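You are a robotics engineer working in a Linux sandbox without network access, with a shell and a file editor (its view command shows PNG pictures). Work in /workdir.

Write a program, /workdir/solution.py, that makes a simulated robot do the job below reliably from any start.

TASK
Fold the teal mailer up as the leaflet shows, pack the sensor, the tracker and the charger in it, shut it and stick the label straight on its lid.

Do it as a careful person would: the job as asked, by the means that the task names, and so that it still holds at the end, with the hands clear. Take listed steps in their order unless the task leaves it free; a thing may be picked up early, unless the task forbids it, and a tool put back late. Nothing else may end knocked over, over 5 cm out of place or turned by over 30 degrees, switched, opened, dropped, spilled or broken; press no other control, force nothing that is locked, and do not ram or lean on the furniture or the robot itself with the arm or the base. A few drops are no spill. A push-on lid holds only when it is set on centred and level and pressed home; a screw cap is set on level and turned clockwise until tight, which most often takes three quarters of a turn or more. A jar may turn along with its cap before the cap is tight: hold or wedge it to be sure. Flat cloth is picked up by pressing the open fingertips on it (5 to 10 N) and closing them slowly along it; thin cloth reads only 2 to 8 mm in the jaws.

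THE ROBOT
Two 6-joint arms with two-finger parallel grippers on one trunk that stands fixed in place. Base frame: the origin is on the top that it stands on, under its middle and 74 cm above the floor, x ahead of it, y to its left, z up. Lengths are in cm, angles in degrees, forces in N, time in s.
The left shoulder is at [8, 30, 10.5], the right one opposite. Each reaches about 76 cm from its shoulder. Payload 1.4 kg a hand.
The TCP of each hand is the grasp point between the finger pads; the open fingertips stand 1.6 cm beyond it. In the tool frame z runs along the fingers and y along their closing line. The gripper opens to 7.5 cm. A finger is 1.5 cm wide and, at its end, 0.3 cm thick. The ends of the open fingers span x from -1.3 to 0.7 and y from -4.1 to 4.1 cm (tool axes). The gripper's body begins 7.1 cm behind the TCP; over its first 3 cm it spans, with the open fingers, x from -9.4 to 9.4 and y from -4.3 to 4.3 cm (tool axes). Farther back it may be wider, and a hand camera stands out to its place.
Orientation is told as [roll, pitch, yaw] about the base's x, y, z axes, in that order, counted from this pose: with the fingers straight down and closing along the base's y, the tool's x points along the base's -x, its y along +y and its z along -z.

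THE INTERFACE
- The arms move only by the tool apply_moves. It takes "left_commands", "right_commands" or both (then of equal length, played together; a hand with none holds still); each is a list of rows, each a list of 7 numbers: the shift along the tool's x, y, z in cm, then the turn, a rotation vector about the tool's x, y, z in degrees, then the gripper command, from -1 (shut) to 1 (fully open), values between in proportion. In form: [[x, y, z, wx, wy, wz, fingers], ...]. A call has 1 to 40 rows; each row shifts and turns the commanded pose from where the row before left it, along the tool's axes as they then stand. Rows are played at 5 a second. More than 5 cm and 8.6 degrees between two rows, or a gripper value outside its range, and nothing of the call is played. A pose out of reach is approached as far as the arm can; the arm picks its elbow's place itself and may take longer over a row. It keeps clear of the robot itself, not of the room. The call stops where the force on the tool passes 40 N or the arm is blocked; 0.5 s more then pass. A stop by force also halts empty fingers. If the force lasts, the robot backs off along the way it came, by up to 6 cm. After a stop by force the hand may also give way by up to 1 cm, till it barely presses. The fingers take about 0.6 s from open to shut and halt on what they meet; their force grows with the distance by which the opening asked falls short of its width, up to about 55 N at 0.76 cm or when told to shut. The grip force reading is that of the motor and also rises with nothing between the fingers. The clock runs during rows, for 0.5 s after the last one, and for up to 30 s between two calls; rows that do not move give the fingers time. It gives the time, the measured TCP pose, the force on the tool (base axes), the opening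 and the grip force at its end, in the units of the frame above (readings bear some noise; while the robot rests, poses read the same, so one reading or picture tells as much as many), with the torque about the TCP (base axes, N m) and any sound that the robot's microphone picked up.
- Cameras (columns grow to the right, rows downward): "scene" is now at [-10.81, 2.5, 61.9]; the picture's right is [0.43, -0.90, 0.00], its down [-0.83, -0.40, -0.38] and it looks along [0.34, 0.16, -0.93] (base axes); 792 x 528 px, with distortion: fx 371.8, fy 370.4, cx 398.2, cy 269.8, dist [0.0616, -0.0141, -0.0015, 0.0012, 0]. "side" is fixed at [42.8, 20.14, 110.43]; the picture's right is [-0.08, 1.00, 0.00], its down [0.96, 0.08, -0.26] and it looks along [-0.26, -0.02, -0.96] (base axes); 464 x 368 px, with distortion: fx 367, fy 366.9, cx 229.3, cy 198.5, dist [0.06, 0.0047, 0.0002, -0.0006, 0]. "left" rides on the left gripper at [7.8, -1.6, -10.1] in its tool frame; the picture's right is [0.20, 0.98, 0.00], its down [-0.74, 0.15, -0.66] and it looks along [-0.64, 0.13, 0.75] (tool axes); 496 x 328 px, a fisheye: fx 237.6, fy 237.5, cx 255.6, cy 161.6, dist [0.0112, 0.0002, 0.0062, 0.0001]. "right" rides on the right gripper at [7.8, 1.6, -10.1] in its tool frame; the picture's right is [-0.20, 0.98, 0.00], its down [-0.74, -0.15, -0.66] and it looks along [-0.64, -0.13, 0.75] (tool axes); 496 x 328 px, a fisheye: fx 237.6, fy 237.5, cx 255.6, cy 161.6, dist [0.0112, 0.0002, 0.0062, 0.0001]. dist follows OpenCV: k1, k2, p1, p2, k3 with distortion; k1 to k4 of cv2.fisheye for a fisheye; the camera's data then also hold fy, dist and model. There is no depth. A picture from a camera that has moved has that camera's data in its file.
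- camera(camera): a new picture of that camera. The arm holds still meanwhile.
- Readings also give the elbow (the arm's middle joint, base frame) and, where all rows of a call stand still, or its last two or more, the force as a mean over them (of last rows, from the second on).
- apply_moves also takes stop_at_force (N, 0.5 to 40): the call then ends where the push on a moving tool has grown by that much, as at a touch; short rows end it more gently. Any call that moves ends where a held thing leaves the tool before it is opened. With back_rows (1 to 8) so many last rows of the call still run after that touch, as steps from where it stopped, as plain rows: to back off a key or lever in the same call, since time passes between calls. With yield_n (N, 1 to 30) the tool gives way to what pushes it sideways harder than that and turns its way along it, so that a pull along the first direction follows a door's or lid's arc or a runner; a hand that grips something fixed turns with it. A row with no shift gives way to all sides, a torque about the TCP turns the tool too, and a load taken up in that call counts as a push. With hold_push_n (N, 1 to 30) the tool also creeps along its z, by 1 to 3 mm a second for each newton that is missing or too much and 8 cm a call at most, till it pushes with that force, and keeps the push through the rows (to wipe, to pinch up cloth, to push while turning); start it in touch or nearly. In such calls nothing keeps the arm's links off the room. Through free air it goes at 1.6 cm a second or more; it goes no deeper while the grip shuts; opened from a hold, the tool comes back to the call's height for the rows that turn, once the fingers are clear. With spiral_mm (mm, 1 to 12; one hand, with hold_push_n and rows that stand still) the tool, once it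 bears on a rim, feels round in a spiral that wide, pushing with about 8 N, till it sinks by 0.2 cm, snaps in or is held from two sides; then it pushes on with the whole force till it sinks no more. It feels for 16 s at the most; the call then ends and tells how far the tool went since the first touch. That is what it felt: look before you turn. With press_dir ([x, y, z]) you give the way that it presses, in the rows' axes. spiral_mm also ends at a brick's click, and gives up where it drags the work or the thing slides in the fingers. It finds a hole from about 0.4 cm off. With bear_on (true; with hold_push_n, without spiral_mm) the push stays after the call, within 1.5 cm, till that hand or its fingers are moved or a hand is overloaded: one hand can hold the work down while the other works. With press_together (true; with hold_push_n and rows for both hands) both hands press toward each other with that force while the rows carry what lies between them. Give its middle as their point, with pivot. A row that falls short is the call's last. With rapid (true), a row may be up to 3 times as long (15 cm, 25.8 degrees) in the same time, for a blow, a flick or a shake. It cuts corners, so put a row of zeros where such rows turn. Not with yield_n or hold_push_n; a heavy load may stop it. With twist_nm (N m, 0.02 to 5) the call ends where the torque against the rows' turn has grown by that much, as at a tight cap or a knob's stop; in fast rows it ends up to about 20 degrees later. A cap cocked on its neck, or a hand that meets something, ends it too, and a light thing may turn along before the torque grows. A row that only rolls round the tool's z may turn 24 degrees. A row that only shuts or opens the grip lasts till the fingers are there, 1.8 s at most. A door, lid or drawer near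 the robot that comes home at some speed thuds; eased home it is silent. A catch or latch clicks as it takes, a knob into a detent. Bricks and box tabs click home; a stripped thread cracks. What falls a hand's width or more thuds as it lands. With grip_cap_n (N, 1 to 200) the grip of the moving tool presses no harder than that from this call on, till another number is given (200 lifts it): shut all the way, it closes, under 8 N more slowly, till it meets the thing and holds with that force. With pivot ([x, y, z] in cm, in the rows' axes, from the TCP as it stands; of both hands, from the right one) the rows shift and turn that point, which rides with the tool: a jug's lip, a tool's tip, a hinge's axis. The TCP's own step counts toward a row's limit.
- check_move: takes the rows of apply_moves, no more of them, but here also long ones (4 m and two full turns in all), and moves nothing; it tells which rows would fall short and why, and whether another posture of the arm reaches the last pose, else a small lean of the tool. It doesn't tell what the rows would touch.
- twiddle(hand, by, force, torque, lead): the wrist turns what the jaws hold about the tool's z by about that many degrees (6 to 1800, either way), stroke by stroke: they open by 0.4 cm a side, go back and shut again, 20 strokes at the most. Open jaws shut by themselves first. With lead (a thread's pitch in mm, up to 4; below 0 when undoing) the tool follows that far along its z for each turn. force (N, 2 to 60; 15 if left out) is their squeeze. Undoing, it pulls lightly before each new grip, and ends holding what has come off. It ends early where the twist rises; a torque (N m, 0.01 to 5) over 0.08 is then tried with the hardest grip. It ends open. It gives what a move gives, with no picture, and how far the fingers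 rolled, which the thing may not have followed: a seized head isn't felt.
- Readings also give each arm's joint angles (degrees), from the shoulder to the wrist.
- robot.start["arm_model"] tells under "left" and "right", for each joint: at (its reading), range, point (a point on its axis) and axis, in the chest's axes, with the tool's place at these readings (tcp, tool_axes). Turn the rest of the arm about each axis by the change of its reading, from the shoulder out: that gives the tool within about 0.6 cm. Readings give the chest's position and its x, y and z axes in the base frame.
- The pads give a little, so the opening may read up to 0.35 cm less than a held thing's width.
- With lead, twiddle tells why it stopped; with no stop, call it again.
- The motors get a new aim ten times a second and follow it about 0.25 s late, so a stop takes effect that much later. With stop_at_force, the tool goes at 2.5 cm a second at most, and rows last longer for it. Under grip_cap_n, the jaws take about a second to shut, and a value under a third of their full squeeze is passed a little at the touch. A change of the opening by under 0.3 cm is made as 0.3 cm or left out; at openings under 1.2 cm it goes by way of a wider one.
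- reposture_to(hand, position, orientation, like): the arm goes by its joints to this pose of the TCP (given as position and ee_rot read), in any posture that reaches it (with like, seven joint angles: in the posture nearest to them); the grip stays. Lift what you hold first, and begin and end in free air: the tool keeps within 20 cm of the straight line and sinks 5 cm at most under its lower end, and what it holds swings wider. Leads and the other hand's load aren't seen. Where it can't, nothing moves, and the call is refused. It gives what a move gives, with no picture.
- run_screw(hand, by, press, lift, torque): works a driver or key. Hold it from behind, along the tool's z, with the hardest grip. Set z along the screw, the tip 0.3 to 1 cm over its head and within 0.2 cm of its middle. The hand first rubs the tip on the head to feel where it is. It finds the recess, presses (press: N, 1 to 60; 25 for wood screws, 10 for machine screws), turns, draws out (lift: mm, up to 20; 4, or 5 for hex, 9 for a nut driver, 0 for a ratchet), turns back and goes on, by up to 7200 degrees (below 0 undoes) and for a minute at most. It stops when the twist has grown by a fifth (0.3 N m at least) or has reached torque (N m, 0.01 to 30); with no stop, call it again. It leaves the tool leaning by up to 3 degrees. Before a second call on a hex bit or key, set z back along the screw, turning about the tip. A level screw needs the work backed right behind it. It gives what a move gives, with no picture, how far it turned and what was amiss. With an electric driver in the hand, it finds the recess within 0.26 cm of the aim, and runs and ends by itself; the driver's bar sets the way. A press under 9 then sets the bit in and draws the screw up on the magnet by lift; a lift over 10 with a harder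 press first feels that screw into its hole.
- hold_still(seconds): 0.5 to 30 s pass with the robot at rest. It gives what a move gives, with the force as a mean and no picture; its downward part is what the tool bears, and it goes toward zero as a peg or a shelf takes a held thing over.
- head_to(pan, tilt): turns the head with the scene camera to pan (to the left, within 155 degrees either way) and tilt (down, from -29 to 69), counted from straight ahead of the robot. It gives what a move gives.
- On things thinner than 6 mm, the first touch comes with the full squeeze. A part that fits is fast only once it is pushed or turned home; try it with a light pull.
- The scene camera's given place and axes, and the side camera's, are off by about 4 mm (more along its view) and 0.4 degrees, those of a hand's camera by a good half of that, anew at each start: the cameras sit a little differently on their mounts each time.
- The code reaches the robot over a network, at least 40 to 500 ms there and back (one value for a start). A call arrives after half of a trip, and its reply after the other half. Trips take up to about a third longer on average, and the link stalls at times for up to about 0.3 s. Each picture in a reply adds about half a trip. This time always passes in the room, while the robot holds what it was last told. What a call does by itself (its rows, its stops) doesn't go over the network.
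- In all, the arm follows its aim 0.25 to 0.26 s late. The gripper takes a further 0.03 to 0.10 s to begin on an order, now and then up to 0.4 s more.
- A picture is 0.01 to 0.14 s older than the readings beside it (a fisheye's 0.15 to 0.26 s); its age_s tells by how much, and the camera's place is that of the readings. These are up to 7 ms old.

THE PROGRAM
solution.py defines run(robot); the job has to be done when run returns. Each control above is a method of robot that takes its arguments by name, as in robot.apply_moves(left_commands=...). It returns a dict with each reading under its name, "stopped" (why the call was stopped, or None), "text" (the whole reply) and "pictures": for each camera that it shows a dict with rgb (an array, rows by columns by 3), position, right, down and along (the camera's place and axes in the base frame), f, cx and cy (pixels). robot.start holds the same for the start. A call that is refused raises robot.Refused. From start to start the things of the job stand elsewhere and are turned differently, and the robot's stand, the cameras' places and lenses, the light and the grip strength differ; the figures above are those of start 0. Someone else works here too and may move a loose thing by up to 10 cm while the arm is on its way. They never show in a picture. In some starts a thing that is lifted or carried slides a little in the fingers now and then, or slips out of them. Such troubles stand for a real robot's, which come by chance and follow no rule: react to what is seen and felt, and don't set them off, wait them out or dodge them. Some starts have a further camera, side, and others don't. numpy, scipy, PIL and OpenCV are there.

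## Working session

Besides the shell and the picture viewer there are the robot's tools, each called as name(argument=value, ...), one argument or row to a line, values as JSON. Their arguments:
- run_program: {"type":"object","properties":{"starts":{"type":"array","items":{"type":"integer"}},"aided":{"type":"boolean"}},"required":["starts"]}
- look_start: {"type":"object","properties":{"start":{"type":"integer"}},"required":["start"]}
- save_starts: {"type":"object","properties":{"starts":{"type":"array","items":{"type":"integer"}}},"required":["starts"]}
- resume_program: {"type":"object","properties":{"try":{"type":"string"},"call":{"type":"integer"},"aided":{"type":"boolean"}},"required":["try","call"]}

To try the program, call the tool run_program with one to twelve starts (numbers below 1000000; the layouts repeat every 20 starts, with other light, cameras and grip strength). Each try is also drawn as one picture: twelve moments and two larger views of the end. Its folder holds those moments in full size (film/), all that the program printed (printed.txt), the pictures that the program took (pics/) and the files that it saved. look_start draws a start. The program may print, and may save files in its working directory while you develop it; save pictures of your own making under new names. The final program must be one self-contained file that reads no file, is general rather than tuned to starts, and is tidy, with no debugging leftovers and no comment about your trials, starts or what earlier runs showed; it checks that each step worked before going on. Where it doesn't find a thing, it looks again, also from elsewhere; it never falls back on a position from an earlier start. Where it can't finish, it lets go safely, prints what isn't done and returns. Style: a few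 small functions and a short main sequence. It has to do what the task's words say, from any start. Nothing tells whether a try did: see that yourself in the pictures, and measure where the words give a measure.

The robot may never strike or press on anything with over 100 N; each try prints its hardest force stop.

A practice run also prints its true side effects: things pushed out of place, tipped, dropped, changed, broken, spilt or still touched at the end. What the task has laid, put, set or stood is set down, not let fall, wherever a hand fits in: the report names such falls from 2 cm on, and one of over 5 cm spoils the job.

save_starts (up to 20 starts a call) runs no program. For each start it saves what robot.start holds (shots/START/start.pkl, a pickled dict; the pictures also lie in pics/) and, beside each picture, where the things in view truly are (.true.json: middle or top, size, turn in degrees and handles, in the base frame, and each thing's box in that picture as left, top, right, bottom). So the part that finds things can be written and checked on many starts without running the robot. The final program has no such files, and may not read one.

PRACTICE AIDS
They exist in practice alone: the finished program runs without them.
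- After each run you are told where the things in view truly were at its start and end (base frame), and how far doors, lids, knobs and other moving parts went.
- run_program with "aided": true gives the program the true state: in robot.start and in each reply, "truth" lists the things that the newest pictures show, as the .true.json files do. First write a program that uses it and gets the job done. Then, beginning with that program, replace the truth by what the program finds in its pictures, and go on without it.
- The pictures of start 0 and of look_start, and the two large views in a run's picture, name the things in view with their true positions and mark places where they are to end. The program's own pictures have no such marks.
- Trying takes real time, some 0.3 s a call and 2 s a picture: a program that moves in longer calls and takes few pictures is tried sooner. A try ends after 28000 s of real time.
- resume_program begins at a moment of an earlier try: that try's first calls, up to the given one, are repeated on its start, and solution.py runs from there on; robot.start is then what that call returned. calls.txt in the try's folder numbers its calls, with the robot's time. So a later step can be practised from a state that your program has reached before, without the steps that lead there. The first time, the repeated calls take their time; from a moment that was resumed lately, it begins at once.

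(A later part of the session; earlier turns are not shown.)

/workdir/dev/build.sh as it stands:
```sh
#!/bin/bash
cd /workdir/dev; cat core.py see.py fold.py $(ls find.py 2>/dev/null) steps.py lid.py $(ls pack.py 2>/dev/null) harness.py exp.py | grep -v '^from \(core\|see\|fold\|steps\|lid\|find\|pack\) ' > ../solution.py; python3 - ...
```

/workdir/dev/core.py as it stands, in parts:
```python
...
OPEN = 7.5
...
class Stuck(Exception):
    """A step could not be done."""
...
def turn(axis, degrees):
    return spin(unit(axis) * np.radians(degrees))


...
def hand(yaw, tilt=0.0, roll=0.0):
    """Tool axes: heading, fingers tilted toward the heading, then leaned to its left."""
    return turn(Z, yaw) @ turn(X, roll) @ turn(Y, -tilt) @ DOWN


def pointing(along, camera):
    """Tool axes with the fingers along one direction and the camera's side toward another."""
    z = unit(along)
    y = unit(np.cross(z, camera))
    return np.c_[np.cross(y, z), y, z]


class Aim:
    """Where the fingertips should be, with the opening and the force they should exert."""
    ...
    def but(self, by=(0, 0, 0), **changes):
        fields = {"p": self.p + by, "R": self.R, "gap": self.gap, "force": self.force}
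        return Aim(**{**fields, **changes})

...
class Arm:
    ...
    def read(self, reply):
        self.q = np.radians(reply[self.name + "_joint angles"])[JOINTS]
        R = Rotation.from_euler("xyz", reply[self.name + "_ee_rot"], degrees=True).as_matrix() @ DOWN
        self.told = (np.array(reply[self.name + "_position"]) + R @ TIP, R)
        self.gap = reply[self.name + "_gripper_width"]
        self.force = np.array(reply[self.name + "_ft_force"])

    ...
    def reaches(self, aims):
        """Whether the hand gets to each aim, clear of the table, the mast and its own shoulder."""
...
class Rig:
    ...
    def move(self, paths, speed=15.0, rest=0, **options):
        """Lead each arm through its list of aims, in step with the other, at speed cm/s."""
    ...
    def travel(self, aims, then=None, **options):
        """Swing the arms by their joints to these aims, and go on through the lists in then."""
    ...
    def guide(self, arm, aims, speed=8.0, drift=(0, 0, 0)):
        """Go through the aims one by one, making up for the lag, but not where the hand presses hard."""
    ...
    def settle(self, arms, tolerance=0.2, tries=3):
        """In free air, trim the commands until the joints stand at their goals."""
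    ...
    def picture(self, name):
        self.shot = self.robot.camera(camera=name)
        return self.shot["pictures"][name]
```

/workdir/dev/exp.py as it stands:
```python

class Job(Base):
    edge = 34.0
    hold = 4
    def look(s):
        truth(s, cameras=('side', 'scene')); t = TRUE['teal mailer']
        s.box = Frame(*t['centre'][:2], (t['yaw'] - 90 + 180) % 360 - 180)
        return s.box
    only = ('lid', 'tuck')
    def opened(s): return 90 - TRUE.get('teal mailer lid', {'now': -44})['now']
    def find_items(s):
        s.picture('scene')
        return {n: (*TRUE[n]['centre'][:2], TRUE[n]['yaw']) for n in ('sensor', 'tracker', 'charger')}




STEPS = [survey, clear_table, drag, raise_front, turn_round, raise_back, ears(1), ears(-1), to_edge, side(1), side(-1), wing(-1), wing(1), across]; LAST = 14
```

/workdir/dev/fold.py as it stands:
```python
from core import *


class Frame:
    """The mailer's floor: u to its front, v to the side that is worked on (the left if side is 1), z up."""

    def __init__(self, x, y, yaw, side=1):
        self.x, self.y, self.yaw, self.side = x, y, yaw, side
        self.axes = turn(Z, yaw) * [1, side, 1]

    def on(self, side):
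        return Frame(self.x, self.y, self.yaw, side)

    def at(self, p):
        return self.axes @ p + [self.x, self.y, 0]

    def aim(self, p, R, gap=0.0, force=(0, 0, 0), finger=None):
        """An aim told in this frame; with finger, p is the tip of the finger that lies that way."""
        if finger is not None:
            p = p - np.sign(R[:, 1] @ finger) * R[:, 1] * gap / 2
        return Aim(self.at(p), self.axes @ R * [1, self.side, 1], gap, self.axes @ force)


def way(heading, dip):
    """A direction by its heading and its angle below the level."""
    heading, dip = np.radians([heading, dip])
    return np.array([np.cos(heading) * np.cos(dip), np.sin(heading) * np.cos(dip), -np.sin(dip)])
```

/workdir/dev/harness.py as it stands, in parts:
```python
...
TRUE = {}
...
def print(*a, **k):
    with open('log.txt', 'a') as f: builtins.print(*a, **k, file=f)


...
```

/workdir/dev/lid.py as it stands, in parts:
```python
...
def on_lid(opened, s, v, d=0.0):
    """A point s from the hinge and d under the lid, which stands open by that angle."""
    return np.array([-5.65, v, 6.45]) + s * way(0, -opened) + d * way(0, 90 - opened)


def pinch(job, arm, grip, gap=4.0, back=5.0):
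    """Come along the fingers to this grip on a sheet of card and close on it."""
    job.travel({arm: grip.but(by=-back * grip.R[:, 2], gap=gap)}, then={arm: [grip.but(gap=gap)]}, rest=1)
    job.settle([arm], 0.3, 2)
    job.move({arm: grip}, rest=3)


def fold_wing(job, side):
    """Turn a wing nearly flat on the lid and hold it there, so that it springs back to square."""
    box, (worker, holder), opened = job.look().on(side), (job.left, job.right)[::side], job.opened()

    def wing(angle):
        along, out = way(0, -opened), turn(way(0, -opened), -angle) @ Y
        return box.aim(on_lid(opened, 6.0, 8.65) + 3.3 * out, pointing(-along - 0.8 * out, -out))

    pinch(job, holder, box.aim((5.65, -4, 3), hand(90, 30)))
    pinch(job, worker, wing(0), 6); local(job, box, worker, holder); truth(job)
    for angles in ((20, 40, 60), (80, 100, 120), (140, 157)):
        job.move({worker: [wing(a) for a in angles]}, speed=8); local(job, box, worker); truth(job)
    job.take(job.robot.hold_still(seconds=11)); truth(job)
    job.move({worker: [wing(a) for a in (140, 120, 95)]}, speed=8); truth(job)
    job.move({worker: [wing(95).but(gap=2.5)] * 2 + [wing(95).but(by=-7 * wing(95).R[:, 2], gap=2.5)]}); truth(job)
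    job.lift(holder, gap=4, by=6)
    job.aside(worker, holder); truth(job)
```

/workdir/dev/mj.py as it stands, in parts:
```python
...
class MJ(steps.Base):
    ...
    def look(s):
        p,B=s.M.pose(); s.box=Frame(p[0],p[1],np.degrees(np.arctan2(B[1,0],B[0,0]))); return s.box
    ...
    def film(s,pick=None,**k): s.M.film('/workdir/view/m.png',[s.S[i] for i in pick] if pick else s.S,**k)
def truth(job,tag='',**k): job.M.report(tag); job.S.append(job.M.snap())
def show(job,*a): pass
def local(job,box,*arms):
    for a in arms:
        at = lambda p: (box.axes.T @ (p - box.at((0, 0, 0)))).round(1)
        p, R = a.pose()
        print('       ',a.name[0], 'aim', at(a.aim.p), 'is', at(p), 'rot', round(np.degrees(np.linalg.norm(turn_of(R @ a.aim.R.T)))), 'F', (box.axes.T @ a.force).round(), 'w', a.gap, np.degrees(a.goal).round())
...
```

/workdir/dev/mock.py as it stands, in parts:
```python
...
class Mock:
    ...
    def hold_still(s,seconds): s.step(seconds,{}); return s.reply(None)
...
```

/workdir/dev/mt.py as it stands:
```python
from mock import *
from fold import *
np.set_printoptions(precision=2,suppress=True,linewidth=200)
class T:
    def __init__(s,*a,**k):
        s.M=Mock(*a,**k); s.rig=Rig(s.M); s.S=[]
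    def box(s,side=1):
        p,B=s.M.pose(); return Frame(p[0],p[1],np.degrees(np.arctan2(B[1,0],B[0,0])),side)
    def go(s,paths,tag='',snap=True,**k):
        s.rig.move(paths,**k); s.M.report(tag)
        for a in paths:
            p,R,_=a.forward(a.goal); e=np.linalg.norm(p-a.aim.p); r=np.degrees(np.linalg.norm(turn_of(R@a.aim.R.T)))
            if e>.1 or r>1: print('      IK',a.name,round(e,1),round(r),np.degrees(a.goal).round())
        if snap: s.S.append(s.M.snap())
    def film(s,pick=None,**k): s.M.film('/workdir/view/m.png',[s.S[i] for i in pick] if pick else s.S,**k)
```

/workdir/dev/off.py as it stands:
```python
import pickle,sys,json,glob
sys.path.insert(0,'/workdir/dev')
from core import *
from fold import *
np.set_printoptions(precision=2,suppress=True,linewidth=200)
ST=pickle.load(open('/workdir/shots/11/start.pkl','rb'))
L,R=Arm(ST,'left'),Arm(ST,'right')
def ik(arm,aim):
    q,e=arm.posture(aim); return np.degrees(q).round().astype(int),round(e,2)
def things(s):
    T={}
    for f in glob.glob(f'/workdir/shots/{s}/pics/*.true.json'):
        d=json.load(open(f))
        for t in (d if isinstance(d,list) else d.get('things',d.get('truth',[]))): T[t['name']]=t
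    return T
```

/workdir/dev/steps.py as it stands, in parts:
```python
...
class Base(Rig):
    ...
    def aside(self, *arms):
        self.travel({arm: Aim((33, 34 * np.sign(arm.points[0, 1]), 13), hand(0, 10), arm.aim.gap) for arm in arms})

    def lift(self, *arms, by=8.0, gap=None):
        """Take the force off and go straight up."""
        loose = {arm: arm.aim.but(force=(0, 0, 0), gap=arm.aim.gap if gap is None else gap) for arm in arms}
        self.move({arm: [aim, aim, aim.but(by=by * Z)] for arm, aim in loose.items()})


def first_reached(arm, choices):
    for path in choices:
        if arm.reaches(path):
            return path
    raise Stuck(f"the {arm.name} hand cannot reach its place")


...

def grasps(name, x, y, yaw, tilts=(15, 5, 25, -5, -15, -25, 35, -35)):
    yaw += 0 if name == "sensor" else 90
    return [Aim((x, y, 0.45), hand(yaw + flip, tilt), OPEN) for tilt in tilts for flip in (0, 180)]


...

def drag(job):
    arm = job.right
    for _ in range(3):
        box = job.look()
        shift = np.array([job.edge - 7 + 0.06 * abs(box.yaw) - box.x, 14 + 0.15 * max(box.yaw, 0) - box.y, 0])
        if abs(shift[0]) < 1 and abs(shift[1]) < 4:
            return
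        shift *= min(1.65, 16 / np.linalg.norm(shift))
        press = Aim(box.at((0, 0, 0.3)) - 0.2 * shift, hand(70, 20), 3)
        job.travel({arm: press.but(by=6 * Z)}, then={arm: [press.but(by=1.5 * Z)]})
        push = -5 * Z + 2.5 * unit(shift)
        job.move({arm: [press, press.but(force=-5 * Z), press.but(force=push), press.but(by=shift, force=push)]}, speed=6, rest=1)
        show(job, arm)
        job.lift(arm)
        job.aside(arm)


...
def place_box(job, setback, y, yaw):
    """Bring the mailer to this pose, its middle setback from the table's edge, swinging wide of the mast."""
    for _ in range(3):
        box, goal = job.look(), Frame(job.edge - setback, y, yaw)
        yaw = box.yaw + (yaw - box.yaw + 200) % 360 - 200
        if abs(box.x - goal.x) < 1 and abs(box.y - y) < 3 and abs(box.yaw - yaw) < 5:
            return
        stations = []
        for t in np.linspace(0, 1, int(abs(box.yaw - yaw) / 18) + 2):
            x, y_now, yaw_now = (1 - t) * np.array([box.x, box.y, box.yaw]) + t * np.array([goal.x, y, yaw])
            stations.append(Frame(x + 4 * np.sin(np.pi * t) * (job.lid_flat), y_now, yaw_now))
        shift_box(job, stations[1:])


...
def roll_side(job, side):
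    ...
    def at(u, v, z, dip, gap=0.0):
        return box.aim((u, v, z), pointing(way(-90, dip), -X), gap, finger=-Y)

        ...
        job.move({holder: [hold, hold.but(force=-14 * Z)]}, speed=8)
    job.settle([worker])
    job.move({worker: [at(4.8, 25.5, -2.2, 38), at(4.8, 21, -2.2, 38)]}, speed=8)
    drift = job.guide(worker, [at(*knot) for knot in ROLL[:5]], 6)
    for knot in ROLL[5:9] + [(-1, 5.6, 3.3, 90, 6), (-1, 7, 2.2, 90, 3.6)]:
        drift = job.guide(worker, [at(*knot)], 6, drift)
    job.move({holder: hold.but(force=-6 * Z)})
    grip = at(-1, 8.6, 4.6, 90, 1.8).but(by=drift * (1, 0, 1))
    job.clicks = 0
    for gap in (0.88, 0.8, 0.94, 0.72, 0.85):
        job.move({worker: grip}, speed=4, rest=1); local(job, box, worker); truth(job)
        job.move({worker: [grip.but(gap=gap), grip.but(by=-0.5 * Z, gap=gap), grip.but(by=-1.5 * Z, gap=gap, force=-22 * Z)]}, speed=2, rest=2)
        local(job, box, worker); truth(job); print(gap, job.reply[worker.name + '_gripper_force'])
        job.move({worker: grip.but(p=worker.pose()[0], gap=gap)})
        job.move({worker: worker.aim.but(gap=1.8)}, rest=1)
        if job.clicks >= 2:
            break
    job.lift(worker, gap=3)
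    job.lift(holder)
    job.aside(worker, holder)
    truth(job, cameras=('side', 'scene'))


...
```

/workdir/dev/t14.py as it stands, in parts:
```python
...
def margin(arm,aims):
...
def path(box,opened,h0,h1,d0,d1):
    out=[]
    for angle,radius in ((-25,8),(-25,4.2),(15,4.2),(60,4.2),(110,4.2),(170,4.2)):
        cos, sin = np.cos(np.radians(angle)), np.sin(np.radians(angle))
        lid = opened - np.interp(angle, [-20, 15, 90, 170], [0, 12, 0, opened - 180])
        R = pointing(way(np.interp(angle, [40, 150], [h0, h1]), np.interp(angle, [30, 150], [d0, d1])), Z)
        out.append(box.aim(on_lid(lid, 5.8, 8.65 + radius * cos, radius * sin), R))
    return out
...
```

View /workdir/runs/033_start11/film.png

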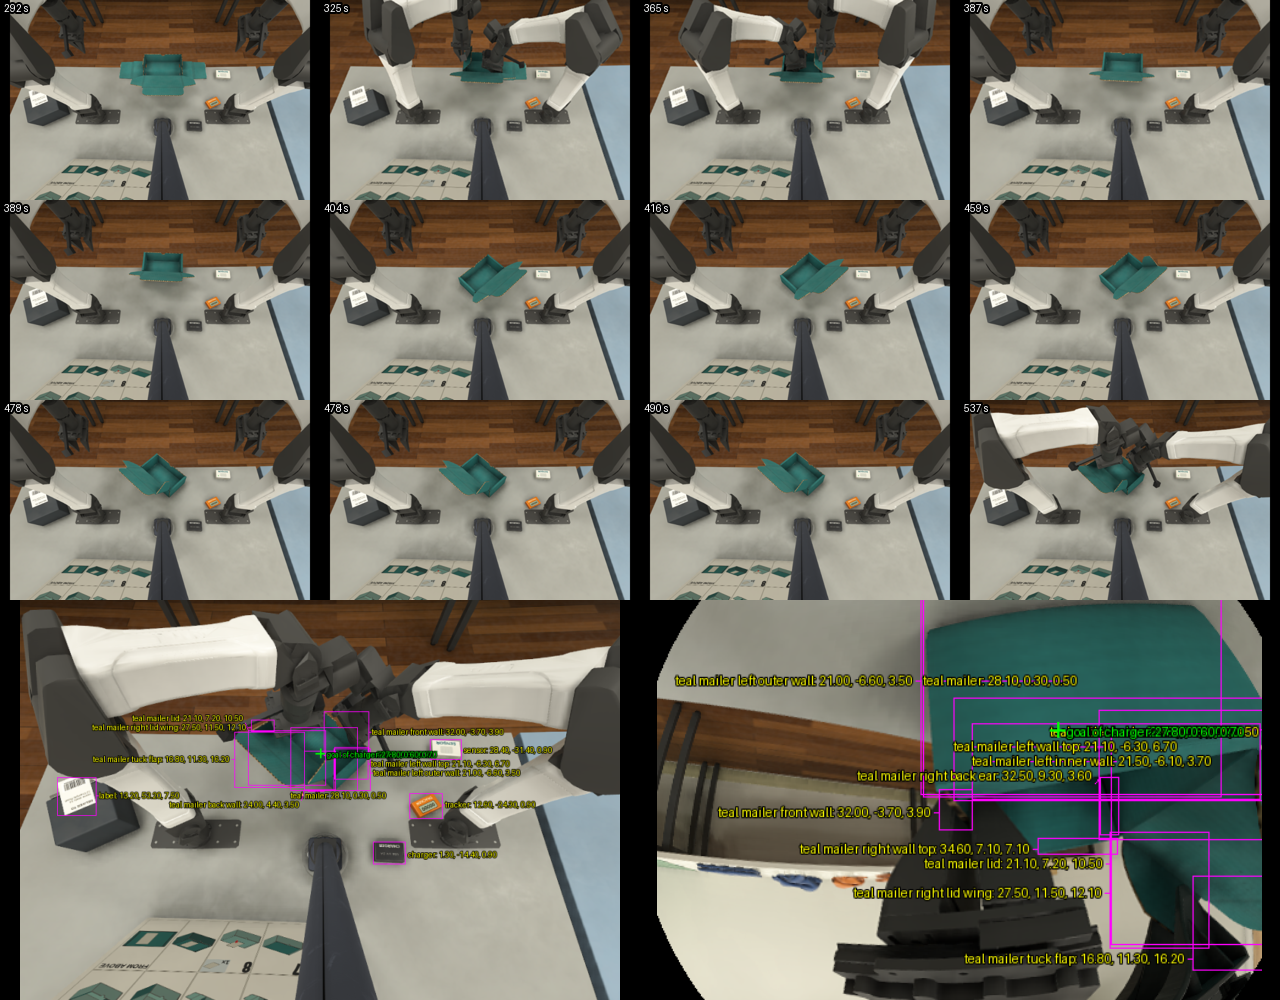

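```bash
cd /workdir/dev
python3 - <<'E'
s=open('lid.py').read()
s=s.replace("pinch(job, holder, box.aim((5.65, -4, 3), hand(90, 30)))","pinch(job, holder, front_hold(box))")
s=s.replace("def fold_wing","def front_hold(box):\n    return box.aim((5.65, -4.5, 4.0), hand(90, 48))\n\n\ndef fold_wing")
s=s.replace("by=-7 * wing(95).R[:, 2], gap=2.5)","by=box.axes @ (3.5 * way(0, 90 - opened)) - 2.5 * wing(95).R[:, 2], gap=2.5)")
s+='''

def lower_lid(job):
    """Push the lid over from behind until it lies on the walls, and keep a finger on it."""
    box, pusher, holder, opened = job.look(), job.left, job.right, job.opened()

    def behind(angle, s, push=0.0, off=0.5):
        R = pointing(way(25, np.interp(angle, [0, 75, 110], [50, 25, 12])), -Y)
        return box.aim(on_lid(angle, s, 0, -off), R, force=push * way(0, 90 - angle))

    pinch(job, holder, front_hold(box))
    job.travel({pusher: behind(opened, 8, off=9)}, then={pusher: [behind(opened, 8, off=4)]}); truth(job)
    job.move({pusher: [behind(opened, 8), behind(115, 9, 1), behind(95, 10, 2), behind(80, 10, 2)]}, speed=8, rest=25); local(job, box, pusher); truth(job)
    job.move({holder: [holder.aim.but(gap=2)] * 2 + [holder.aim.but(by=-6 * holder.aim.R[:, 2], gap=2), tuck_aim(box, 0, 0, off=9).but(by=box.axes @ (9, 0, 0))]}); truth(job)
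    job.move({pusher: [behind(65, 8.8, 2), behind(45, 7.2, 2)]}, speed=6); local(job, box, pusher); truth(job)
    job.move({pusher: [behind(25, 6, 3), behind(0, 5.5, 4), behind(0, 5.5, 8, 0.2)]}, speed=6); local(job, box, pusher); truth(job)
    return box


def tuck_aim(box, opened, folded, push=0.0, lift=0.0, off=0.45):
    out, face = way(0, folded - opened), way(0, folded - opened - 90)
    R = pointing(way(168, np.interp(folded, [0, 90], [55, 30])), -Z)
    return box.aim(on_lid(opened, 11.05, 0) + 3.8 * out + off * face, R, force=-push * face - lift * out)


def tuck_in(job, box):
    """Bend the tuck over the front wall, lift it across the wall's edge, and press the lid home."""
    holder, worker = job.left, job.right
    job.move({worker: tuck_aim(box, 0, 0, off=3)}); job.settle([worker])
    job.move({worker: [tuck_aim(box, 0, 0, 2), tuck_aim(box, 1, 20, 5), tuck_aim(box, 2, 38, 5)]}, speed=5); local(job, box, worker); truth(job)
    stop = box.aim((-6.3, 0, 5), pointing(way(0, 40), -Z), OPEN)
    job.move({holder: [holder.aim.but(force=(0, 0, 0)), stop.but(by=box.axes @ (2, 0, 5)), stop.but(by=box.axes @ (-1.5, 0, 3)), stop.but(by=box.axes @ (-1, 0, 0)), stop.but(force=box.axes @ (2.5, 0, 0))]}); local(job, box, holder); truth(job)
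    drift = np.zeros(3)
    for knot in [(6, 58, 5, 2), (13, 74, 5.5, 2), (22, 87, 5.5, 2), (31, 97, 5.5, 1), (38, 105, 5.5), (38, 114, 5.5), (30, 110, 5.5, -1), (22, 103, 5, -1)]:
        drift = job.guide(worker, [tuck_aim(box, *knot)], 5, drift); local(job, box, worker); truth(job)
    job.move({worker: [tuck_aim(box, 22, 100), tuck_aim(box, 25, 100, off=3)], holder: [stop, stop.but(by=box.axes @ (-4, 0, 2))]}); truth(job)
    press = box.aim((3.6, 0, 6.7), hand(170, 30))
    job.move({worker: [press.but(by=box.axes @ (4, 0, 6)), press.but(by=6 * Z), press.but(force=-5 * Z), press.but(force=-10 * Z)], holder: holder.aim.but(by=box.axes @ (-6, 0, 4))}, speed=8, rest=10); truth(job)
    job.lift(worker); truth(job)
    job.aside(worker, holder); truth(job)
'''
open('lid.py','w').write(s)
E
cat > t16.py <<'E'
from mj import *
j=MJ(26,0,-90,angles={'wing':94},most={'wing':157})
try:
    b=lid.lower_lid(j)
    lid.tuck_in(j,b)
except Stuck as e: print(e)
print(len(j.S))
j.film(pick=list(range(0,len(j.S)))[:20],views=((0,10),),centre=(26,0,10),scale=6,size=(300,220))
E
time python3 t16.py
```

```text
 11.6  box 26.1 -0.1 0.2 rpy 0 -0 -90 | lid -47 wing+ 94 wing- 94 | R.finger/front:64
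        l aim [-4.4 -0.  16.4] is [-4.4  0.1 16.4] rot 0 F [-6. -5. -2.] w -0.38 [ 28. -33. 148.   3.  56.  63.]
 19.4  box 26.3 -0.2 0.2 rpy 0 0 -91 | lid 5 wing+ 94 wing- 94 | R.finger/front:83 L.rail/tuck:0 L.finger/lid:7 R.finger/inner-:22
 23.2  box 25.9 -2.1 1.1 rpy 0 9 -99 | lid -20 wing+ 94 wing- 94 | L.finger/lid:4 R.finger/front:10 R.finger/top-:4
        l aim [-0.9  0.  11.9] is [-1.2 -0.4 11. ] rot 2 F [-8. -6. -3.] w -0.38 [ 39. -20. 141.   7.  69.  59.]
 25.0  box 25.2 -4.7 1.2 rpy 0 10 -94 | lid -30 wing+ 94 wing- 94 | L.finger/lid:3 L.rail/lid:0
        l aim [-0.2  0.   6.6] is [-2.2 -0.8  4.4] rot 6 F [-3.  1. 11.] w -0.38 [ 44.  -7. 133.  16.  77.  54.]
 27.0  box 24.8 -6.6 0.2 rpy -0 -0 -86 | lid -26 wing+ 94 wing- 94 | L.finger/lid:1 L.rail/lid:2 L.w2/tuck:13
        r aim [8.7 0.  5. ] is [ 8.7 -0.8  4.3] rot 2 F [-6.  7.  3.] w -0.38 [ 33. -19. 143.  21.  59. -35.]
 30.2  box 24.8 -6.7 0.2 rpy -0 -0 -86 | lid -26 wing+ 94 wing- 94 | L.w2/tuck:7 R.finger/front:3
        l aim [-6.3  0.   5. ] is [-5.6  0.3  5.6] rot 2 F [-7. -7. -1.] w 7.5 [ 32. -12. 139.  20.  49. -46.]
 34.8  box 24.8 -6.6 0.2 rpy 0 0 -86 | lid -28 wing+ 94 wing- 94 | L.w2/tuck:4 R.finger/front:1 L.rail/lid:1 L.rail/tuck:1 L.finger/tuck:1
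        r aim [ 8.  -0.   4.9] is [ 6.8 -0.3  5.7] rot 4 F [-6.  7.  2.] w -0.38 [ 31. -21. 148.  13.  55. -34.]
 35.8  box 24.8 -6.6 0.2 rpy 0 0 -86 | lid -28 wing+ 94 wing- 94 | L.rail/tuck:0
        r aim [8.2 0.2 5.3] is [ 6.9 -0.1  6.4] rot 4 F [-5.  8.  2.] w -0.38 [ 28. -22. 151.   8.  51. -34.]
 36.6  box 24.8 -6.6 0.2 rpy 0 0 -86 | lid -28 wing+ 94 wing- 94 | L.rail/tuck:1
        r aim [7.8 0.3 6.4] is [ 6.5 -0.   7.6] rot 5 F [-5.  8.  2.] w -0.38 [ 27. -24. 152.   6.  48. -32.]
 37.6  box 24.8 -6.6 0.2 rpy 0 0 -86 | lid -28 wing+ 94 wing- 94 | L.rail/tuck:0
        r aim [7.  0.3 7.7] is [ 6.1 -0.2  8.4] rot 3 F [ 1.  4. -7.] w -0.38 [ 29. -25. 150.   7.  49. -30.]
 38.6  box 24.8 -6.6 0.2 rpy 0 0 -86 | lid -28 wing+ 94 wing- 94 | L.rail/tuck:0
        r aim [6.  0.4 9.1] is [ 5.3 -0.2  9.5] rot 3 F [ 7. -6. -3.] w -0.38 [ 31. -25. 147.   8.  51. -28.]
 39.6  box 24.8 -6.6 0.2 rpy 0 0 -86 | lid -28 wing+ 94 wing- 94 | L.rail/tuck:0
        r aim [5.2 0.6 9.2] is [4.2 0.1 9.9] rot 3 F [ 8. -6. -2.] w -0.38 [ 33. -23. 146.   7.  52. -27.]
 40.4  box 24.8 -6.6 0.2 rpy 0 0 -86 | lid -28 wing+ 94 wing- 94 | L.rail/tuck:1
        r aim [5.9 0.5 7.7] is [ 5.2 -0.1  8. ] rot 3 F [-1. -3.  7.] w -0.38 [ 31. -23. 149.   4.  51. -28.]
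 41.4  box 24.8 -6.6 0.2 rpy 0 0 -86 | lid -28 wing+ 94 wing- 94 | L.rail/tuck:0
        r aim [6.4 0.6 6.5] is [5.7 0.  6.8] rot 2 F [-1. -4.  8.] w -0.38 [ 30. -22. 151.   2.  50. -29.]
 42.4  box 24.8 -6.6 0.2 rpy 0 0 -86 | lid -28 wing+ 94 wing- 94 | L.rail/tuck:1
 43.6  box 24.8 -6.6 0.2 rpy 0 0 -86 | lid -36 wing+ 94 wing- 94 | L.rail/tuck:1
 48.8  box 24.8 -6.6 0.2 rpy 0 -0 -86 | lid -36 wing+ 94 wing- 94 |
 50.6  box 24.8 -6.6 0.2 rpy 0 -0 -86 | lid -36 wing+ 94 wing- 94 |
 55.6  box 24.8 -6.6 0.2 rpy 0 -0 -86 | lid -36 wing+ 94 wing- 94 |
19
real	0m3.757s
user	0m3.723s
sys	0m0.124s
```

View /workdir/view/m.png

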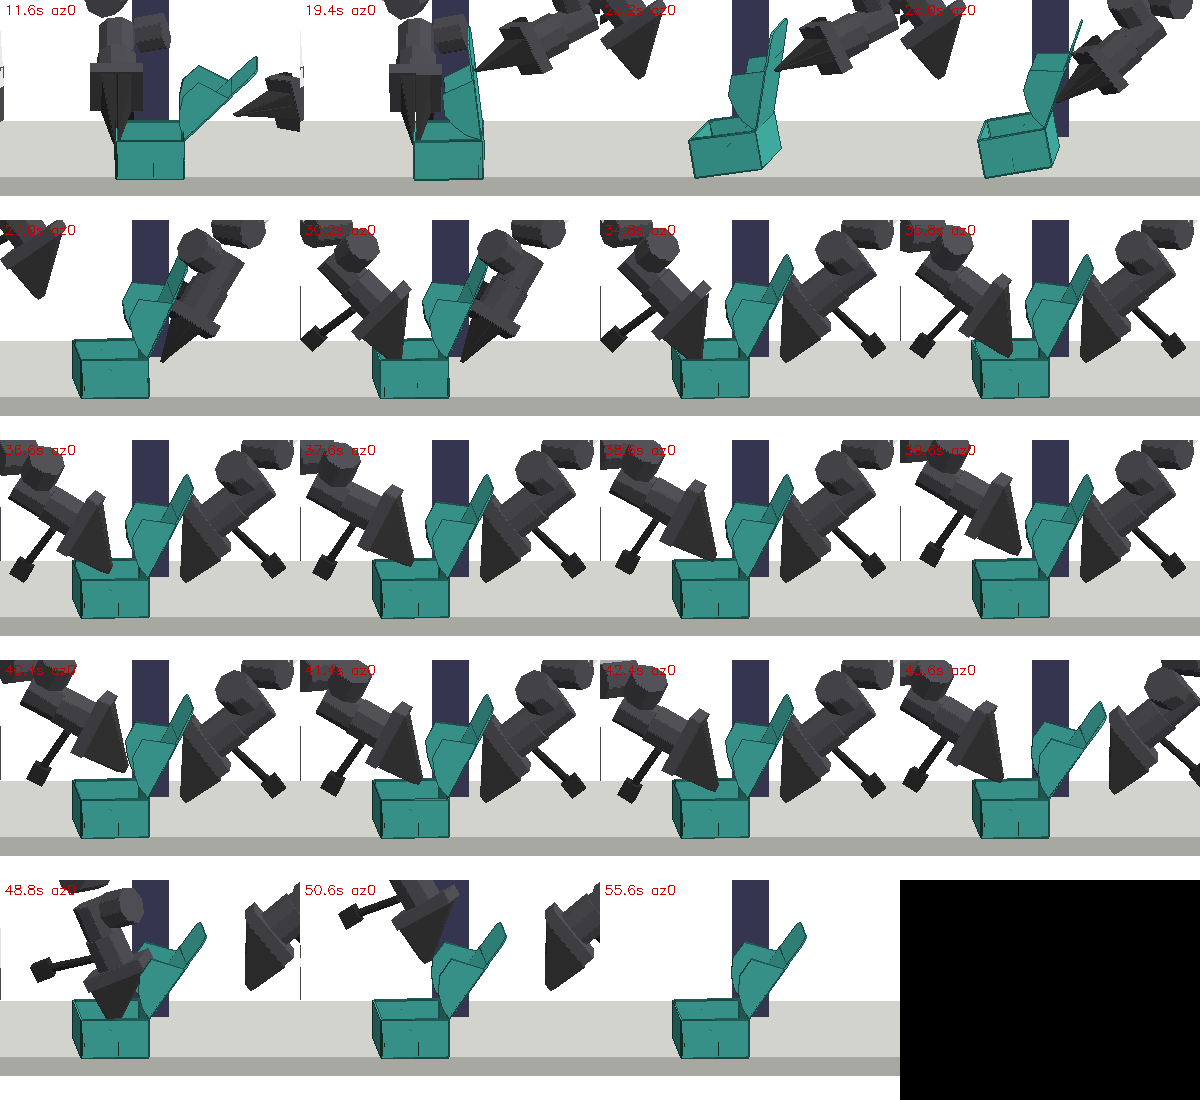

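```bash
cd /workdir/dev; cat > t17.py <<'E'
from t14 import *
print('limits',np.degrees(R.limits).round())
for s in range(20):
    T=things(s); row=[]
    for n in ('sensor','tracker','charger'):
        x,y,_=T[n]['centre']; yaw=T[n]['yaw']
        best=lambda d:max((margin(R,[Aim((x,y,z),hand(yaw+d+f,t,r)) for z in (0.5,6)]),f,t,r) for f in (0,180) for t in (-35,-20,-10,0,10,20,35) for r in (0,))
        row.append(f"{n[0]} ({x:4.0f},{y:4.0f},{yaw:4.0f}) r{np.hypot(x-8,y+30):3.0f} short{best(0)[:3]} long{best(90)[:3]}")
    print(s,*row,sep=' | ')
print('radial pick, tilt 20: radius/heading')
for h in (-30,0,30,60,90,110,130,150,180):
    print(h,[margin(R,[Aim((8+r*np.cos(np.radians(h)),-30+r*np.sin(np.radians(h)),z),hand(h,20)) for z in (.5,8)]) for r in (14,16,18,20,22,24,26,28)])
E
time python3 t17.py
```

```text
limits [[-148.  173.]
 [ -88.  118.]
 [   2.  175.]
 [ -88.   88.]
 [   2.  178.]
 [-118.  118.]]
0 | s (  25, -17,  68) r 22 short(32, 0, 20) long(32, 180, 20) | t (  16, -15,  64) r 17 short(17, 0, -10) long(21, 180, 10) | c (   8, -13,  76) r 17 short(16, 0, -10) long(20, 180, -10)
1 | s (  27, -15, 102) r 24 short(31, 180, -35) long(35, 180, 20) | t (  13, -17,  92) r 14 short(12, 0, -20) long(21, 180, 20) | c (   6, -15, 102) r 15 short(-1, 180, 35) long(18, 180, 10)
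2 | s (  22, -23,  82) r 16 short(26, 0, 20) long(17, 180, -10) | t (  14, -18,  56) r 13 short(11, 0, -20) long(17, 180, 0) | c (   2, -13, 132) r 18 short(-1, 180, 35) long(24, 180, 20)
3 | s (  24, -13,  67) r 23 short(34, 0, 20) long(31, 0, -35) | t (  12, -13,  77) r 18 short(16, 0, -10) long(21, 180, 10) | c (   2, -14, 102) r 17 short(-1, 180, 35) long(20, 180, 0)
4 | s (  27, -14, 115) r 25 short(27, 180, -20) long(37, 180, 20) | t (  14, -14,  80) r 17 short(17, 0, -10) long(22, 180, 20) | c (   4,  -9,  90) r 21 short(-1, 180, 35) long(23, 180, -10)
5 | s (  23,  -8,  99) r 26 short(36, 0, 20) long(37, 180, 20) | t (  14,  -9, 117) r 22 short(32, 0, 20) long(31, 180, 20) | c (   3, -13, 123) r 18 short(-1, 180, 35) long(23, 180, 20)
6 | s (  22, -17, 109) r 20 short(26, 0, 20) long(31, 180, 10) | t (  13,  -9,  58) r 21 short(32, 0, 10) long(24, 180, -10) | c (   4, -13,  77) r 17 short(-1, 180, 35) long(22, 0, 10)
7 | s (  26,  -8,  92) r 29 short(37, 0, 35) long(38, 180, 35) | t (  15, -15,  79) r 16 short(17, 0, -10) long(22, 180, 20) | c (   1, -12, 131) r 19 short(-1, 180, 35) long(23, 180, 35)
8 | s (  23,  -8, 101) r 27 short(36, 0, 20) long(38, 180, 20) | t (  14, -15,  48) r 16 short(17, 0, -10) long(21, 0, 10) | c (  13,  -0, 131) r 30 short(42, 0, 35) long(40, 180, 20)
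9 | s (  27, -14, 128) r 25 short(24, 180, 0) long(37, 180, 20) | t (  18, -16,  77) r 17 short(17, 0, -10) long(25, 180, 20) | c (   3, -14, 117) r 17 short(-1, 180, 35) long(21, 180, 10)
10 | s (  23, -18, 116) r 20 short(24, 0, 10) long(31, 180, 10) | t (  14, -10, 104) r 21 short(30, 0, 10) long(31, 180, 20) | c (   4, -11, 114) r 20 short(-1, 180, 35) long(23, 180, 20)
11 | s (  25, -21,  88) r 19 short(28, 0, 35) long(30, 180, 10) | t (  13, -20, 118) r 12 short(9, 0, -35) long(5, 180, -35) | c (   1, -14,  87) r 17 short(-1, 180, 35) long(21, 0, 20)
12 | s (  22, -15,  74) r 20 short(30, 0, 10) long(30, 180, 20) | t (  13, -16,  87) r 14 short(11, 0, -20) long(21, 180, 20) | c (   3, -10,  64) r 20 short(-1, 180, 35) long(20, 180, -35)
13 | s (  14,  -3,  76) r 28 short(40, 0, 20) long(23, 180, -10) | t (  20, -14, 101) r 20 short(31, 0, 20) long(30, 180, 10) | c (   5, -14, 108) r 17 short(-1, 180, 35) long(21, 180, 10)
14 | s (  27, -18, 127) r 22 short(24, 180, 10) long(33, 180, 10) | t (  17, -13, 103) r 19 short(28, 0, 20) long(28, 180, 20) | c (   8, -15, 119) r 15 short(-1, 180, 35) long(23, 180, 10)
15 | s (  25, -14,  71) r 23 short(34, 0, 20) long(33, 180, 35) | t (  16, -10,  90) r 22 short(31, 0, 10) long(29, 180, 35) | c (   7,  -8, 101) r 22 short(-1, 180, 35) long(25, 180, 10)
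16 | s (  27, -14, 126) r 24 short(24, 180, 0) long(35, 180, 20) | t (  17, -16,  87) r 17 short(17, 0, -10) long(26, 180, 20) | c (   7, -10, 128) r 20 short(28, 0, 20) long(29, 180, 20)
17 | s (  28, -14,  85) r 26 short(36, 0, 20) long(38, 180, 20) | t (  12, -10,  80) r 20 short(31, 0, 10) long(23, 180, 0) | c (   4, -15,  74) r 16 short(-1, 180, 35) long(21, 0, 10)
18 | s (  28, -11,  96) r 28 short(39, 0, 35) long(40, 180, 20) | t (  20, -14,  99) r 20 short(31, 0, 20) long(30, 180, 20) | c (   3, -14,  69) r 17 short(-1, 180, 35) long(24, 0, 20)
19 | s (  22,  -6,  99) r 28 short(38, 0, 20) long(37, 180, 20) | t (  24, -15, 115) r 22 short(26, 180, -20) long(32, 180, 10) | c (   8, -10,  86) r 20 short(-1, 180, 35) long(22, 180, 0)
radial pick, tilt 20: radius/heading
-30 [-2, -2, -2, -2, 31, 35, 39, 39]
0 [-2, -2, -2, -2, 32, 35, 39, 39]
30 [-2, -2, -2, -2, 31, 35, 39, 39]
60 [-2, -2, -2, -2, 30, 34, 38, 39]
90 [-2, -2, -2, -2, -2, -2, -2, -2]
110 [-2, -2, -2, -2, -2, -2, -2, -2]
130 [-2, -2, -2, -2, -2, 29, 33, 37]
150 [-2, -2, -2, -2, -2, -2, 26, 25]
180 [-1, -1, -1, -1, -1, -1, -1, -1]
real	0m3.294s
user	0m3.286s
sys	0m0.095s
```

View /workdir/start0/pics/000_side.png

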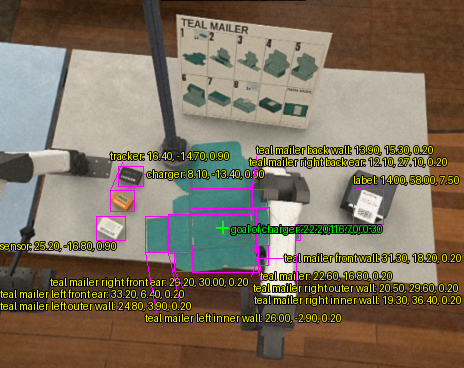

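```bash
cd /workdir/dev; cat > t17.py <<'E'
from t14 import *
for s in range(20):
    T=things(s); row=[]
    for n in ('tracker','charger'):
        x,y,_=T[n]['centre']; yaw=T[n]['yaw']
        ok=[(abs(d)+abs(t-5)*.4+abs(r),d,f,t,r,m) for d in (0,-12,12,-24,24) for f in (0,180) for t in (-25,-15,-5,5,15,25) for r in (0,-12,12) if (m:=margin(R,[Aim((x,y,z),hand(yaw+d+f,t,r)) for z in (0.5,6)]))>5]
        row.append(f"{n[0]} ({x:4.0f},{y:4.0f},{yaw:4.0f}) n={len(ok)} {min(ok)[1:] if ok else None}")
    print(s,*row,sep=' | ')
E
time python3 t17.py; python3 -c "
import cv2
im=cv2.imread('/workdir/runs/033_start11/film/'+sorted(__import__('os').listdir('/workdir/runs/033_start11/film'))[3]); print(im.shape); cv2.imwrite('/workdir/view/a.png',im)"
```

```text
0 | t (  16, -15,  64) n=42 (0, 0, -5, 0, 20) | c (   8, -13,  76) n=17 (0, 0, -15, 0, 13)
1 | t (  13, -17,  92) n=32 (0, 0, -25, 0, 9) | c (   6, -15, 102) n=1 (24, 0, -5, 12, 14)
2 | t (  14, -18,  56) n=17 (0, 0, -25, 0, 8) | c (   2, -13, 132) n=13 (24, 0, 5, 0, 23)
3 | t (  12, -13,  77) n=33 (0, 0, -5, 0, 20) | c (   2, -14, 102) n=0 None
4 | t (  14, -14,  80) n=42 (0, 0, -5, 0, 20) | c (   4,  -9,  90) n=2 (-24, 0, -15, 12, 16)
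5 | t (  14,  -9, 117) n=82 (0, 0, 5, 0, 26) | c (   3, -13, 123) n=2 (24, 0, 25, 0, 22)
6 | t (  13,  -9,  58) n=63 (0, 0, 5, 0, 28) | c (   4, -13,  77) n=4 (-24, 0, -5, 0, 20)
7 | t (  15, -15,  79) n=43 (0, 0, -15, 0, 14) | c (   1, -12, 131) n=13 (12, 0, -25, 0, 9)
8 | t (  14, -15,  48) n=32 (0, 0, -15, 0, 14) | c (  13,  -0, 131) n=49 (0, 0, 25, 0, 37)
9 | t (  18, -16,  77) n=56 (0, 0, -5, 0, 20) | c (   3, -14, 117) n=1 (24, 0, 25, 12, 23)
10 | t (  14, -10, 104) n=75 (0, 0, 5, 0, 27) | c (   4, -11, 114) n=1 (24, 180, -25, -12, 16)
11 | t (  13, -20, 118) n=38 (0, 0, 5, 12, 13) | c (   1, -14,  87) n=1 (-24, 0, 25, -12, 22)
12 | t (  13, -16,  87) n=26 (0, 0, -25, 0, 9) | c (   3, -10,  64) n=27 (-12, 0, -5, 0, 21)
13 | t (  20, -14, 101) n=118 (0, 0, 5, 0, 26) | c (   5, -14, 108) n=2 (24, 0, 15, 12, 21)
14 | t (  17, -13, 103) n=104 (0, 0, 5, 0, 26) | c (   8, -15, 119) n=17 (0, 0, -5, 12, 15)
15 | t (  16, -10,  90) n=74 (0, 0, 5, 0, 28) | c (   7,  -8, 101) n=7 (-24, 0, -5, 0, 20)
16 | t (  17, -16,  87) n=65 (0, 0, -5, 0, 20) | c (   7, -10, 128) n=19 (0, 0, 15, 0, 31)
17 | t (  12, -10,  80) n=43 (0, 0, 5, 0, 28) | c (   4, -15,  74) n=7 (-12, 0, -25, 0, 10)
18 | t (  20, -14,  99) n=116 (0, 0, 5, 0, 26) | c (   3, -14,  69) n=18 (-12, 0, -15, 0, 15)
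19 | t (  24, -15, 115) n=156 (0, 0, 5, 0, 25) | c (   8, -10,  86) n=13 (-12, 0, -5, 0, 20)
(400, 640, 3)
real	0m10.727s
user	0m10.873s
sys	0m0.052s
```

View /workdir/view/a.png

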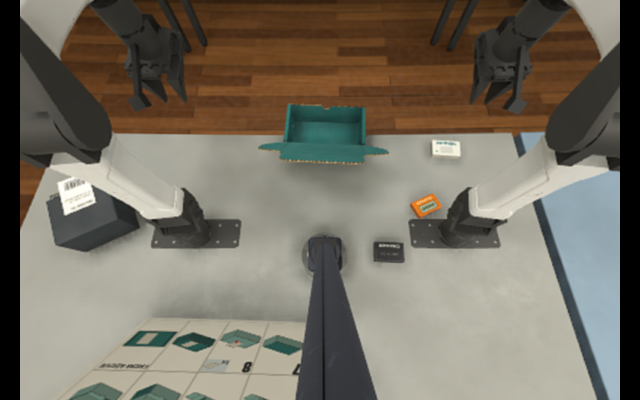

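```bash
cd /workdir/dev; cat > pack.py <<'E'
from steps import *

SIZES = {"sensor": (7.0, 4.5, 1.8), "tracker": (6.2, 4.0, 1.7), "charger": (6.6, 4.4, 1.8)}


def grasps(name, upright):
    """Ways to take a thing in its own frame, the handiest first; upright ones suit the mailer."""
    length, width, _ = SIZES[name]
    ways = [(abs(skew) + abs(tilt - 20) / 3 + abs(roll) + 25 * (across > 0), hand(across + skew + flip, tilt, roll), across)
            for across, skews in ((0, (0, 12, -12)), (90, (0,))) for skew in skews for flip in (0, 180)
            for tilt in (20, 10, 0, -10, -20, 30, -30) for roll in (0, 10, -10)]
    for cost, R, across in sorted(ways, key=lambda way: way[0]):
        if (cost < 4 or not upright) and (length < 6.8 or not across):
            yield (0, 0, 0.5), R, OPEN if across else width + 2.4


def take(job, arm, name, upright=False):
    """Grasp a thing and lift it a little; tells the hand's axes in the thing's frame, or None."""
    for _ in range(4):
        thing = job.find(name)
        grasp = next((grasp for grasp in grasps(name, upright) if arm.reaches([thing.aim(*grasp), thing.aim(*grasp).but(by=7 * Z)])), None)
        if grasp is None:
            return None
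        job.travel({arm: thing.aim(*grasp).but(by=7 * Z)}, rest=2)
        closer = job.find(name, arm)
        if closer and np.hypot(closer.x - thing.x, closer.y - thing.y) < 2:
            aim = closer.aim(*grasp)
            job.move({arm: aim.but(by=2.5 * Z)}, speed=10, rest=1)
            job.settle([arm])
            job.move({arm: [aim, aim, aim.but(gap=0)]}, speed=8, rest=4); show(job, arm, tag=name)
            if arm.gap > 3.3:
                job.lift(arm, by=2.5)
                if arm.gap > 3.3:
                    return grasp[1]
            job.lift(arm, gap=OPEN)
        job.aside(arm)
    raise Stuck(f"the {name} could not be picked up")


def set_down(job, arm, aim, opening):
    job.move({arm: aim.but(by=1.5 * Z)}, speed=10, rest=1)
    job.settle([arm])
    job.move({arm: [aim, aim.but(force=-3 * Z)]}, speed=5, rest=1); show(job, arm, tag='down')
    loose = aim.but(gap=arm.gap + opening)
    job.move({arm: [loose] * 3 + [loose.but(by=-3 * aim.R[:, 2]), loose.but(by=5 * Z - 3 * aim.R[:, 2])]})


def park(job, name, x, y):
    arm, spot = job.right, Frame(x, y, 90)
    R = take(job, arm, name)
    if R is None:
        raise Stuck(f"the {name} is out of reach")
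    down, _ = first_reached(arm, ([aim, aim.but(by=3 * Z)] for by in (0, 180, 20, -20, 160, 200) for aim in [spot.aim((0, 0, 0.5), turn(Z, by) @ R)]))
    job.travel({arm: down.but(by=3 * Z)})
    set_down(job, arm, down, 1.6)


def clear_table(job):
    spots = [(job.edge - 4.3, -38.3), (job.edge - 11, -37), (job.edge - 4.3, -29.5)]
    for name, spot in zip(sorted(SIZES, key=lambda name: -job.find(name).x), spots):
        park(job, name, *spot)
    job.aside(job.right); job.picture('scene'); print({n: (TRUE[n]['centre'], TRUE[n]['yaw']) for n in SIZES})


def pack(job):
    arm, box = job.right, job.look()
    for name, v in (("sensor", 5.2), ("charger", -5.2), ("tracker", 0)):
        R = take(job, arm, name, upright=True)
        down = box.aim((-0.4, v, 0.8), hand(180, 20, -2.3 * v))
        job.lift(arm, by=6)
        job.move({arm: [down.but(by=8.5 * Z), down.but(by=-4 * down.R[:, 2])]})
        set_down(job, arm, down, 0.8)
        job.lift(arm, by=3)
        job.aside(arm); job.look()
        print({n: ((job.box.axes.T @ (TRUE[n]['centre'] - job.box.at((0, 0, 0)))).round(1), TRUE[n]['yaw'], TRUE[n]['tilt']) for n in SIZES if n in TRUE})
E
python3 - <<'E'
s=open('steps.py').read()
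a=s.index("def grasps("); b=s.index("def drag(")
s=s[:a]+s[b:]
s=s.replace("abs(box.y - y) < 3 and","abs(box.y - y) < 2 and")
s=s.replace('''        if job.clicks >= 2:
            break
''','''        if seated:
            break
        seated = job.clicks >= 2
''').replace("    job.clicks = 0\n    for gap in (0.88, 0.8, 0.94, 0.72, 0.85):","    job.clicks, seated = 0, False\n    for gap in (0.88, 0.8, 0.94, 0.72, 0.85, 0.8):")
s=s.replace("        job.move({worker: grip}, speed=4, rest=1); local(job, box, worker); truth(job)\n","        job.move({worker: grip}, speed=4, rest=1); local(job, box, worker)\n")
open('steps.py','w').write(s)
s=open('exp.py').read()
a=s.index("    def find_items"); b=s.index("STEPS")
s=s[:a]+'''    def find(s, name, arm=None):
        s.picture(arm.name if arm else 'scene')
        if name not in [t['name'] for t in s.shot['truth']]: print('  not in view', name, arm and arm.name)
        t = TRUE[name]
        return Frame(*t['centre'][:2], t['yaw'] % 180)


def creep(job):
    box, pusher, holder, opened = job.look(), job.left, job.right, job.opened()
    def behind(angle, s, push=0.0, off=0.5):
        R = pointing(way(25, np.interp(angle, [0, 75, 110], [50, 25, 12])), -Y)
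        return box.aim(on_lid(angle, s, 0, -off), R, force=push * way(0, 90 - angle))
    pinch(job, holder, front_hold(box))
    job.travel({pusher: behind(opened, 8, off=9)}, then={pusher: [behind(opened, 8, off=4)]}); truth(job)
    for angle, secs in ((105, 0.5), (105, 3), (105, 8), (88, 8)):
        job.move({pusher: [behind(opened, 8), behind(120, 9, 1), behind(angle, 10, 2)]}, speed=10); truth(job, 'held')
        job.take(job.robot.hold_still(seconds=secs))
        job.move({pusher: [behind(120, 9), behind(opened, 8, off=2)]}, speed=20); truth(job, f'free {angle} {secs}')
    job.take(job.robot.hold_still(seconds=5)); truth(job, 'later')
    job.move({holder: [holder.aim.but(gap=2)] * 2 + [holder.aim.but(by=-6 * holder.aim.R[:, 2], gap=2)]})
    job.aside(holder, pusher)


'''+s[b:]
s=s.replace("across]; LAST = 14","across, pack, creep]; LAST = 16").replace("    only = ('lid', 'tuck')\n","")
s=s.replace("        s.box = Frame(","        s.only = ('lid', 'tuck') if s.walled else None\n        s.box = Frame(")
open('exp.py','w').write(s)
s=open('lid.py').read()
s=s.replace("(140, 157)","(138, 152)").replace("(140, 120, 95)","(138, 120, 92)").replace("wing(95)","wing(92)")
open('lid.py','w').write(s)
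E
./build.sh; grep -n "edge" exp.py; python3 - <<'E'
import sys; sys.path.insert(0,'/workdir/dev')
from t14 import *
import pack
for edge in (33,35):
  for x,y in [(edge - 4.3, -38.3), (edge - 11, -37), (edge - 4.3, -29.5)]:
    print(x,y,[margin(R,[Aim((x,y,z),hand(h,t)) for z in (.5,9)]) for h,t in ((90,20),(-90,20),(0,20),(0,0),(0,-20),(90,-20),(90,0),(180,0))])
for x in (25,27,29):
  b=Frame(x,0,-90)
  print([margin(R,[b.aim((-.4,v,z),hand(180,20,-2.3*v)) for z in (.8,9.3,11)]) for v in (5.2,-5.2,0)], b.aim((0,5,0),hand(180,20,-12)).R[:,2])
E
```

```text
3:    edge = 34.0
34:STEPS = [survey, clear_table, drag, raise_front, turn_round, raise_back, ears(1), ears(-1), to_edge, side(1), side(-1), wing(-1), wing(1), across, pack, creep]; LAST = 16
28.7 -38.3 [-1, 21, 33, 17, -1, 20, 16, -1]
22 -37 [-1, 16, -2, -2, 4, 14, 12, -1]
28.7 -29.5 [14, 13, 29, 17, -1, 14, 16, -1]
30.7 -38.3 [4, 21, 35, 17, -1, 21, 17, -1]
24 -37 [-1, 18, -2, 16, 3, 16, 13, -1]
30.7 -29.5 [14, 14, 33, 17, -1, 15, 17, -1]
[36, 23, 28] [ 0.2   0.34 -0.92]
[35, 22, 27] [ 0.2   0.34 -0.92]
[34, 20, 26] [ 0.2   0.34 -0.92]
```

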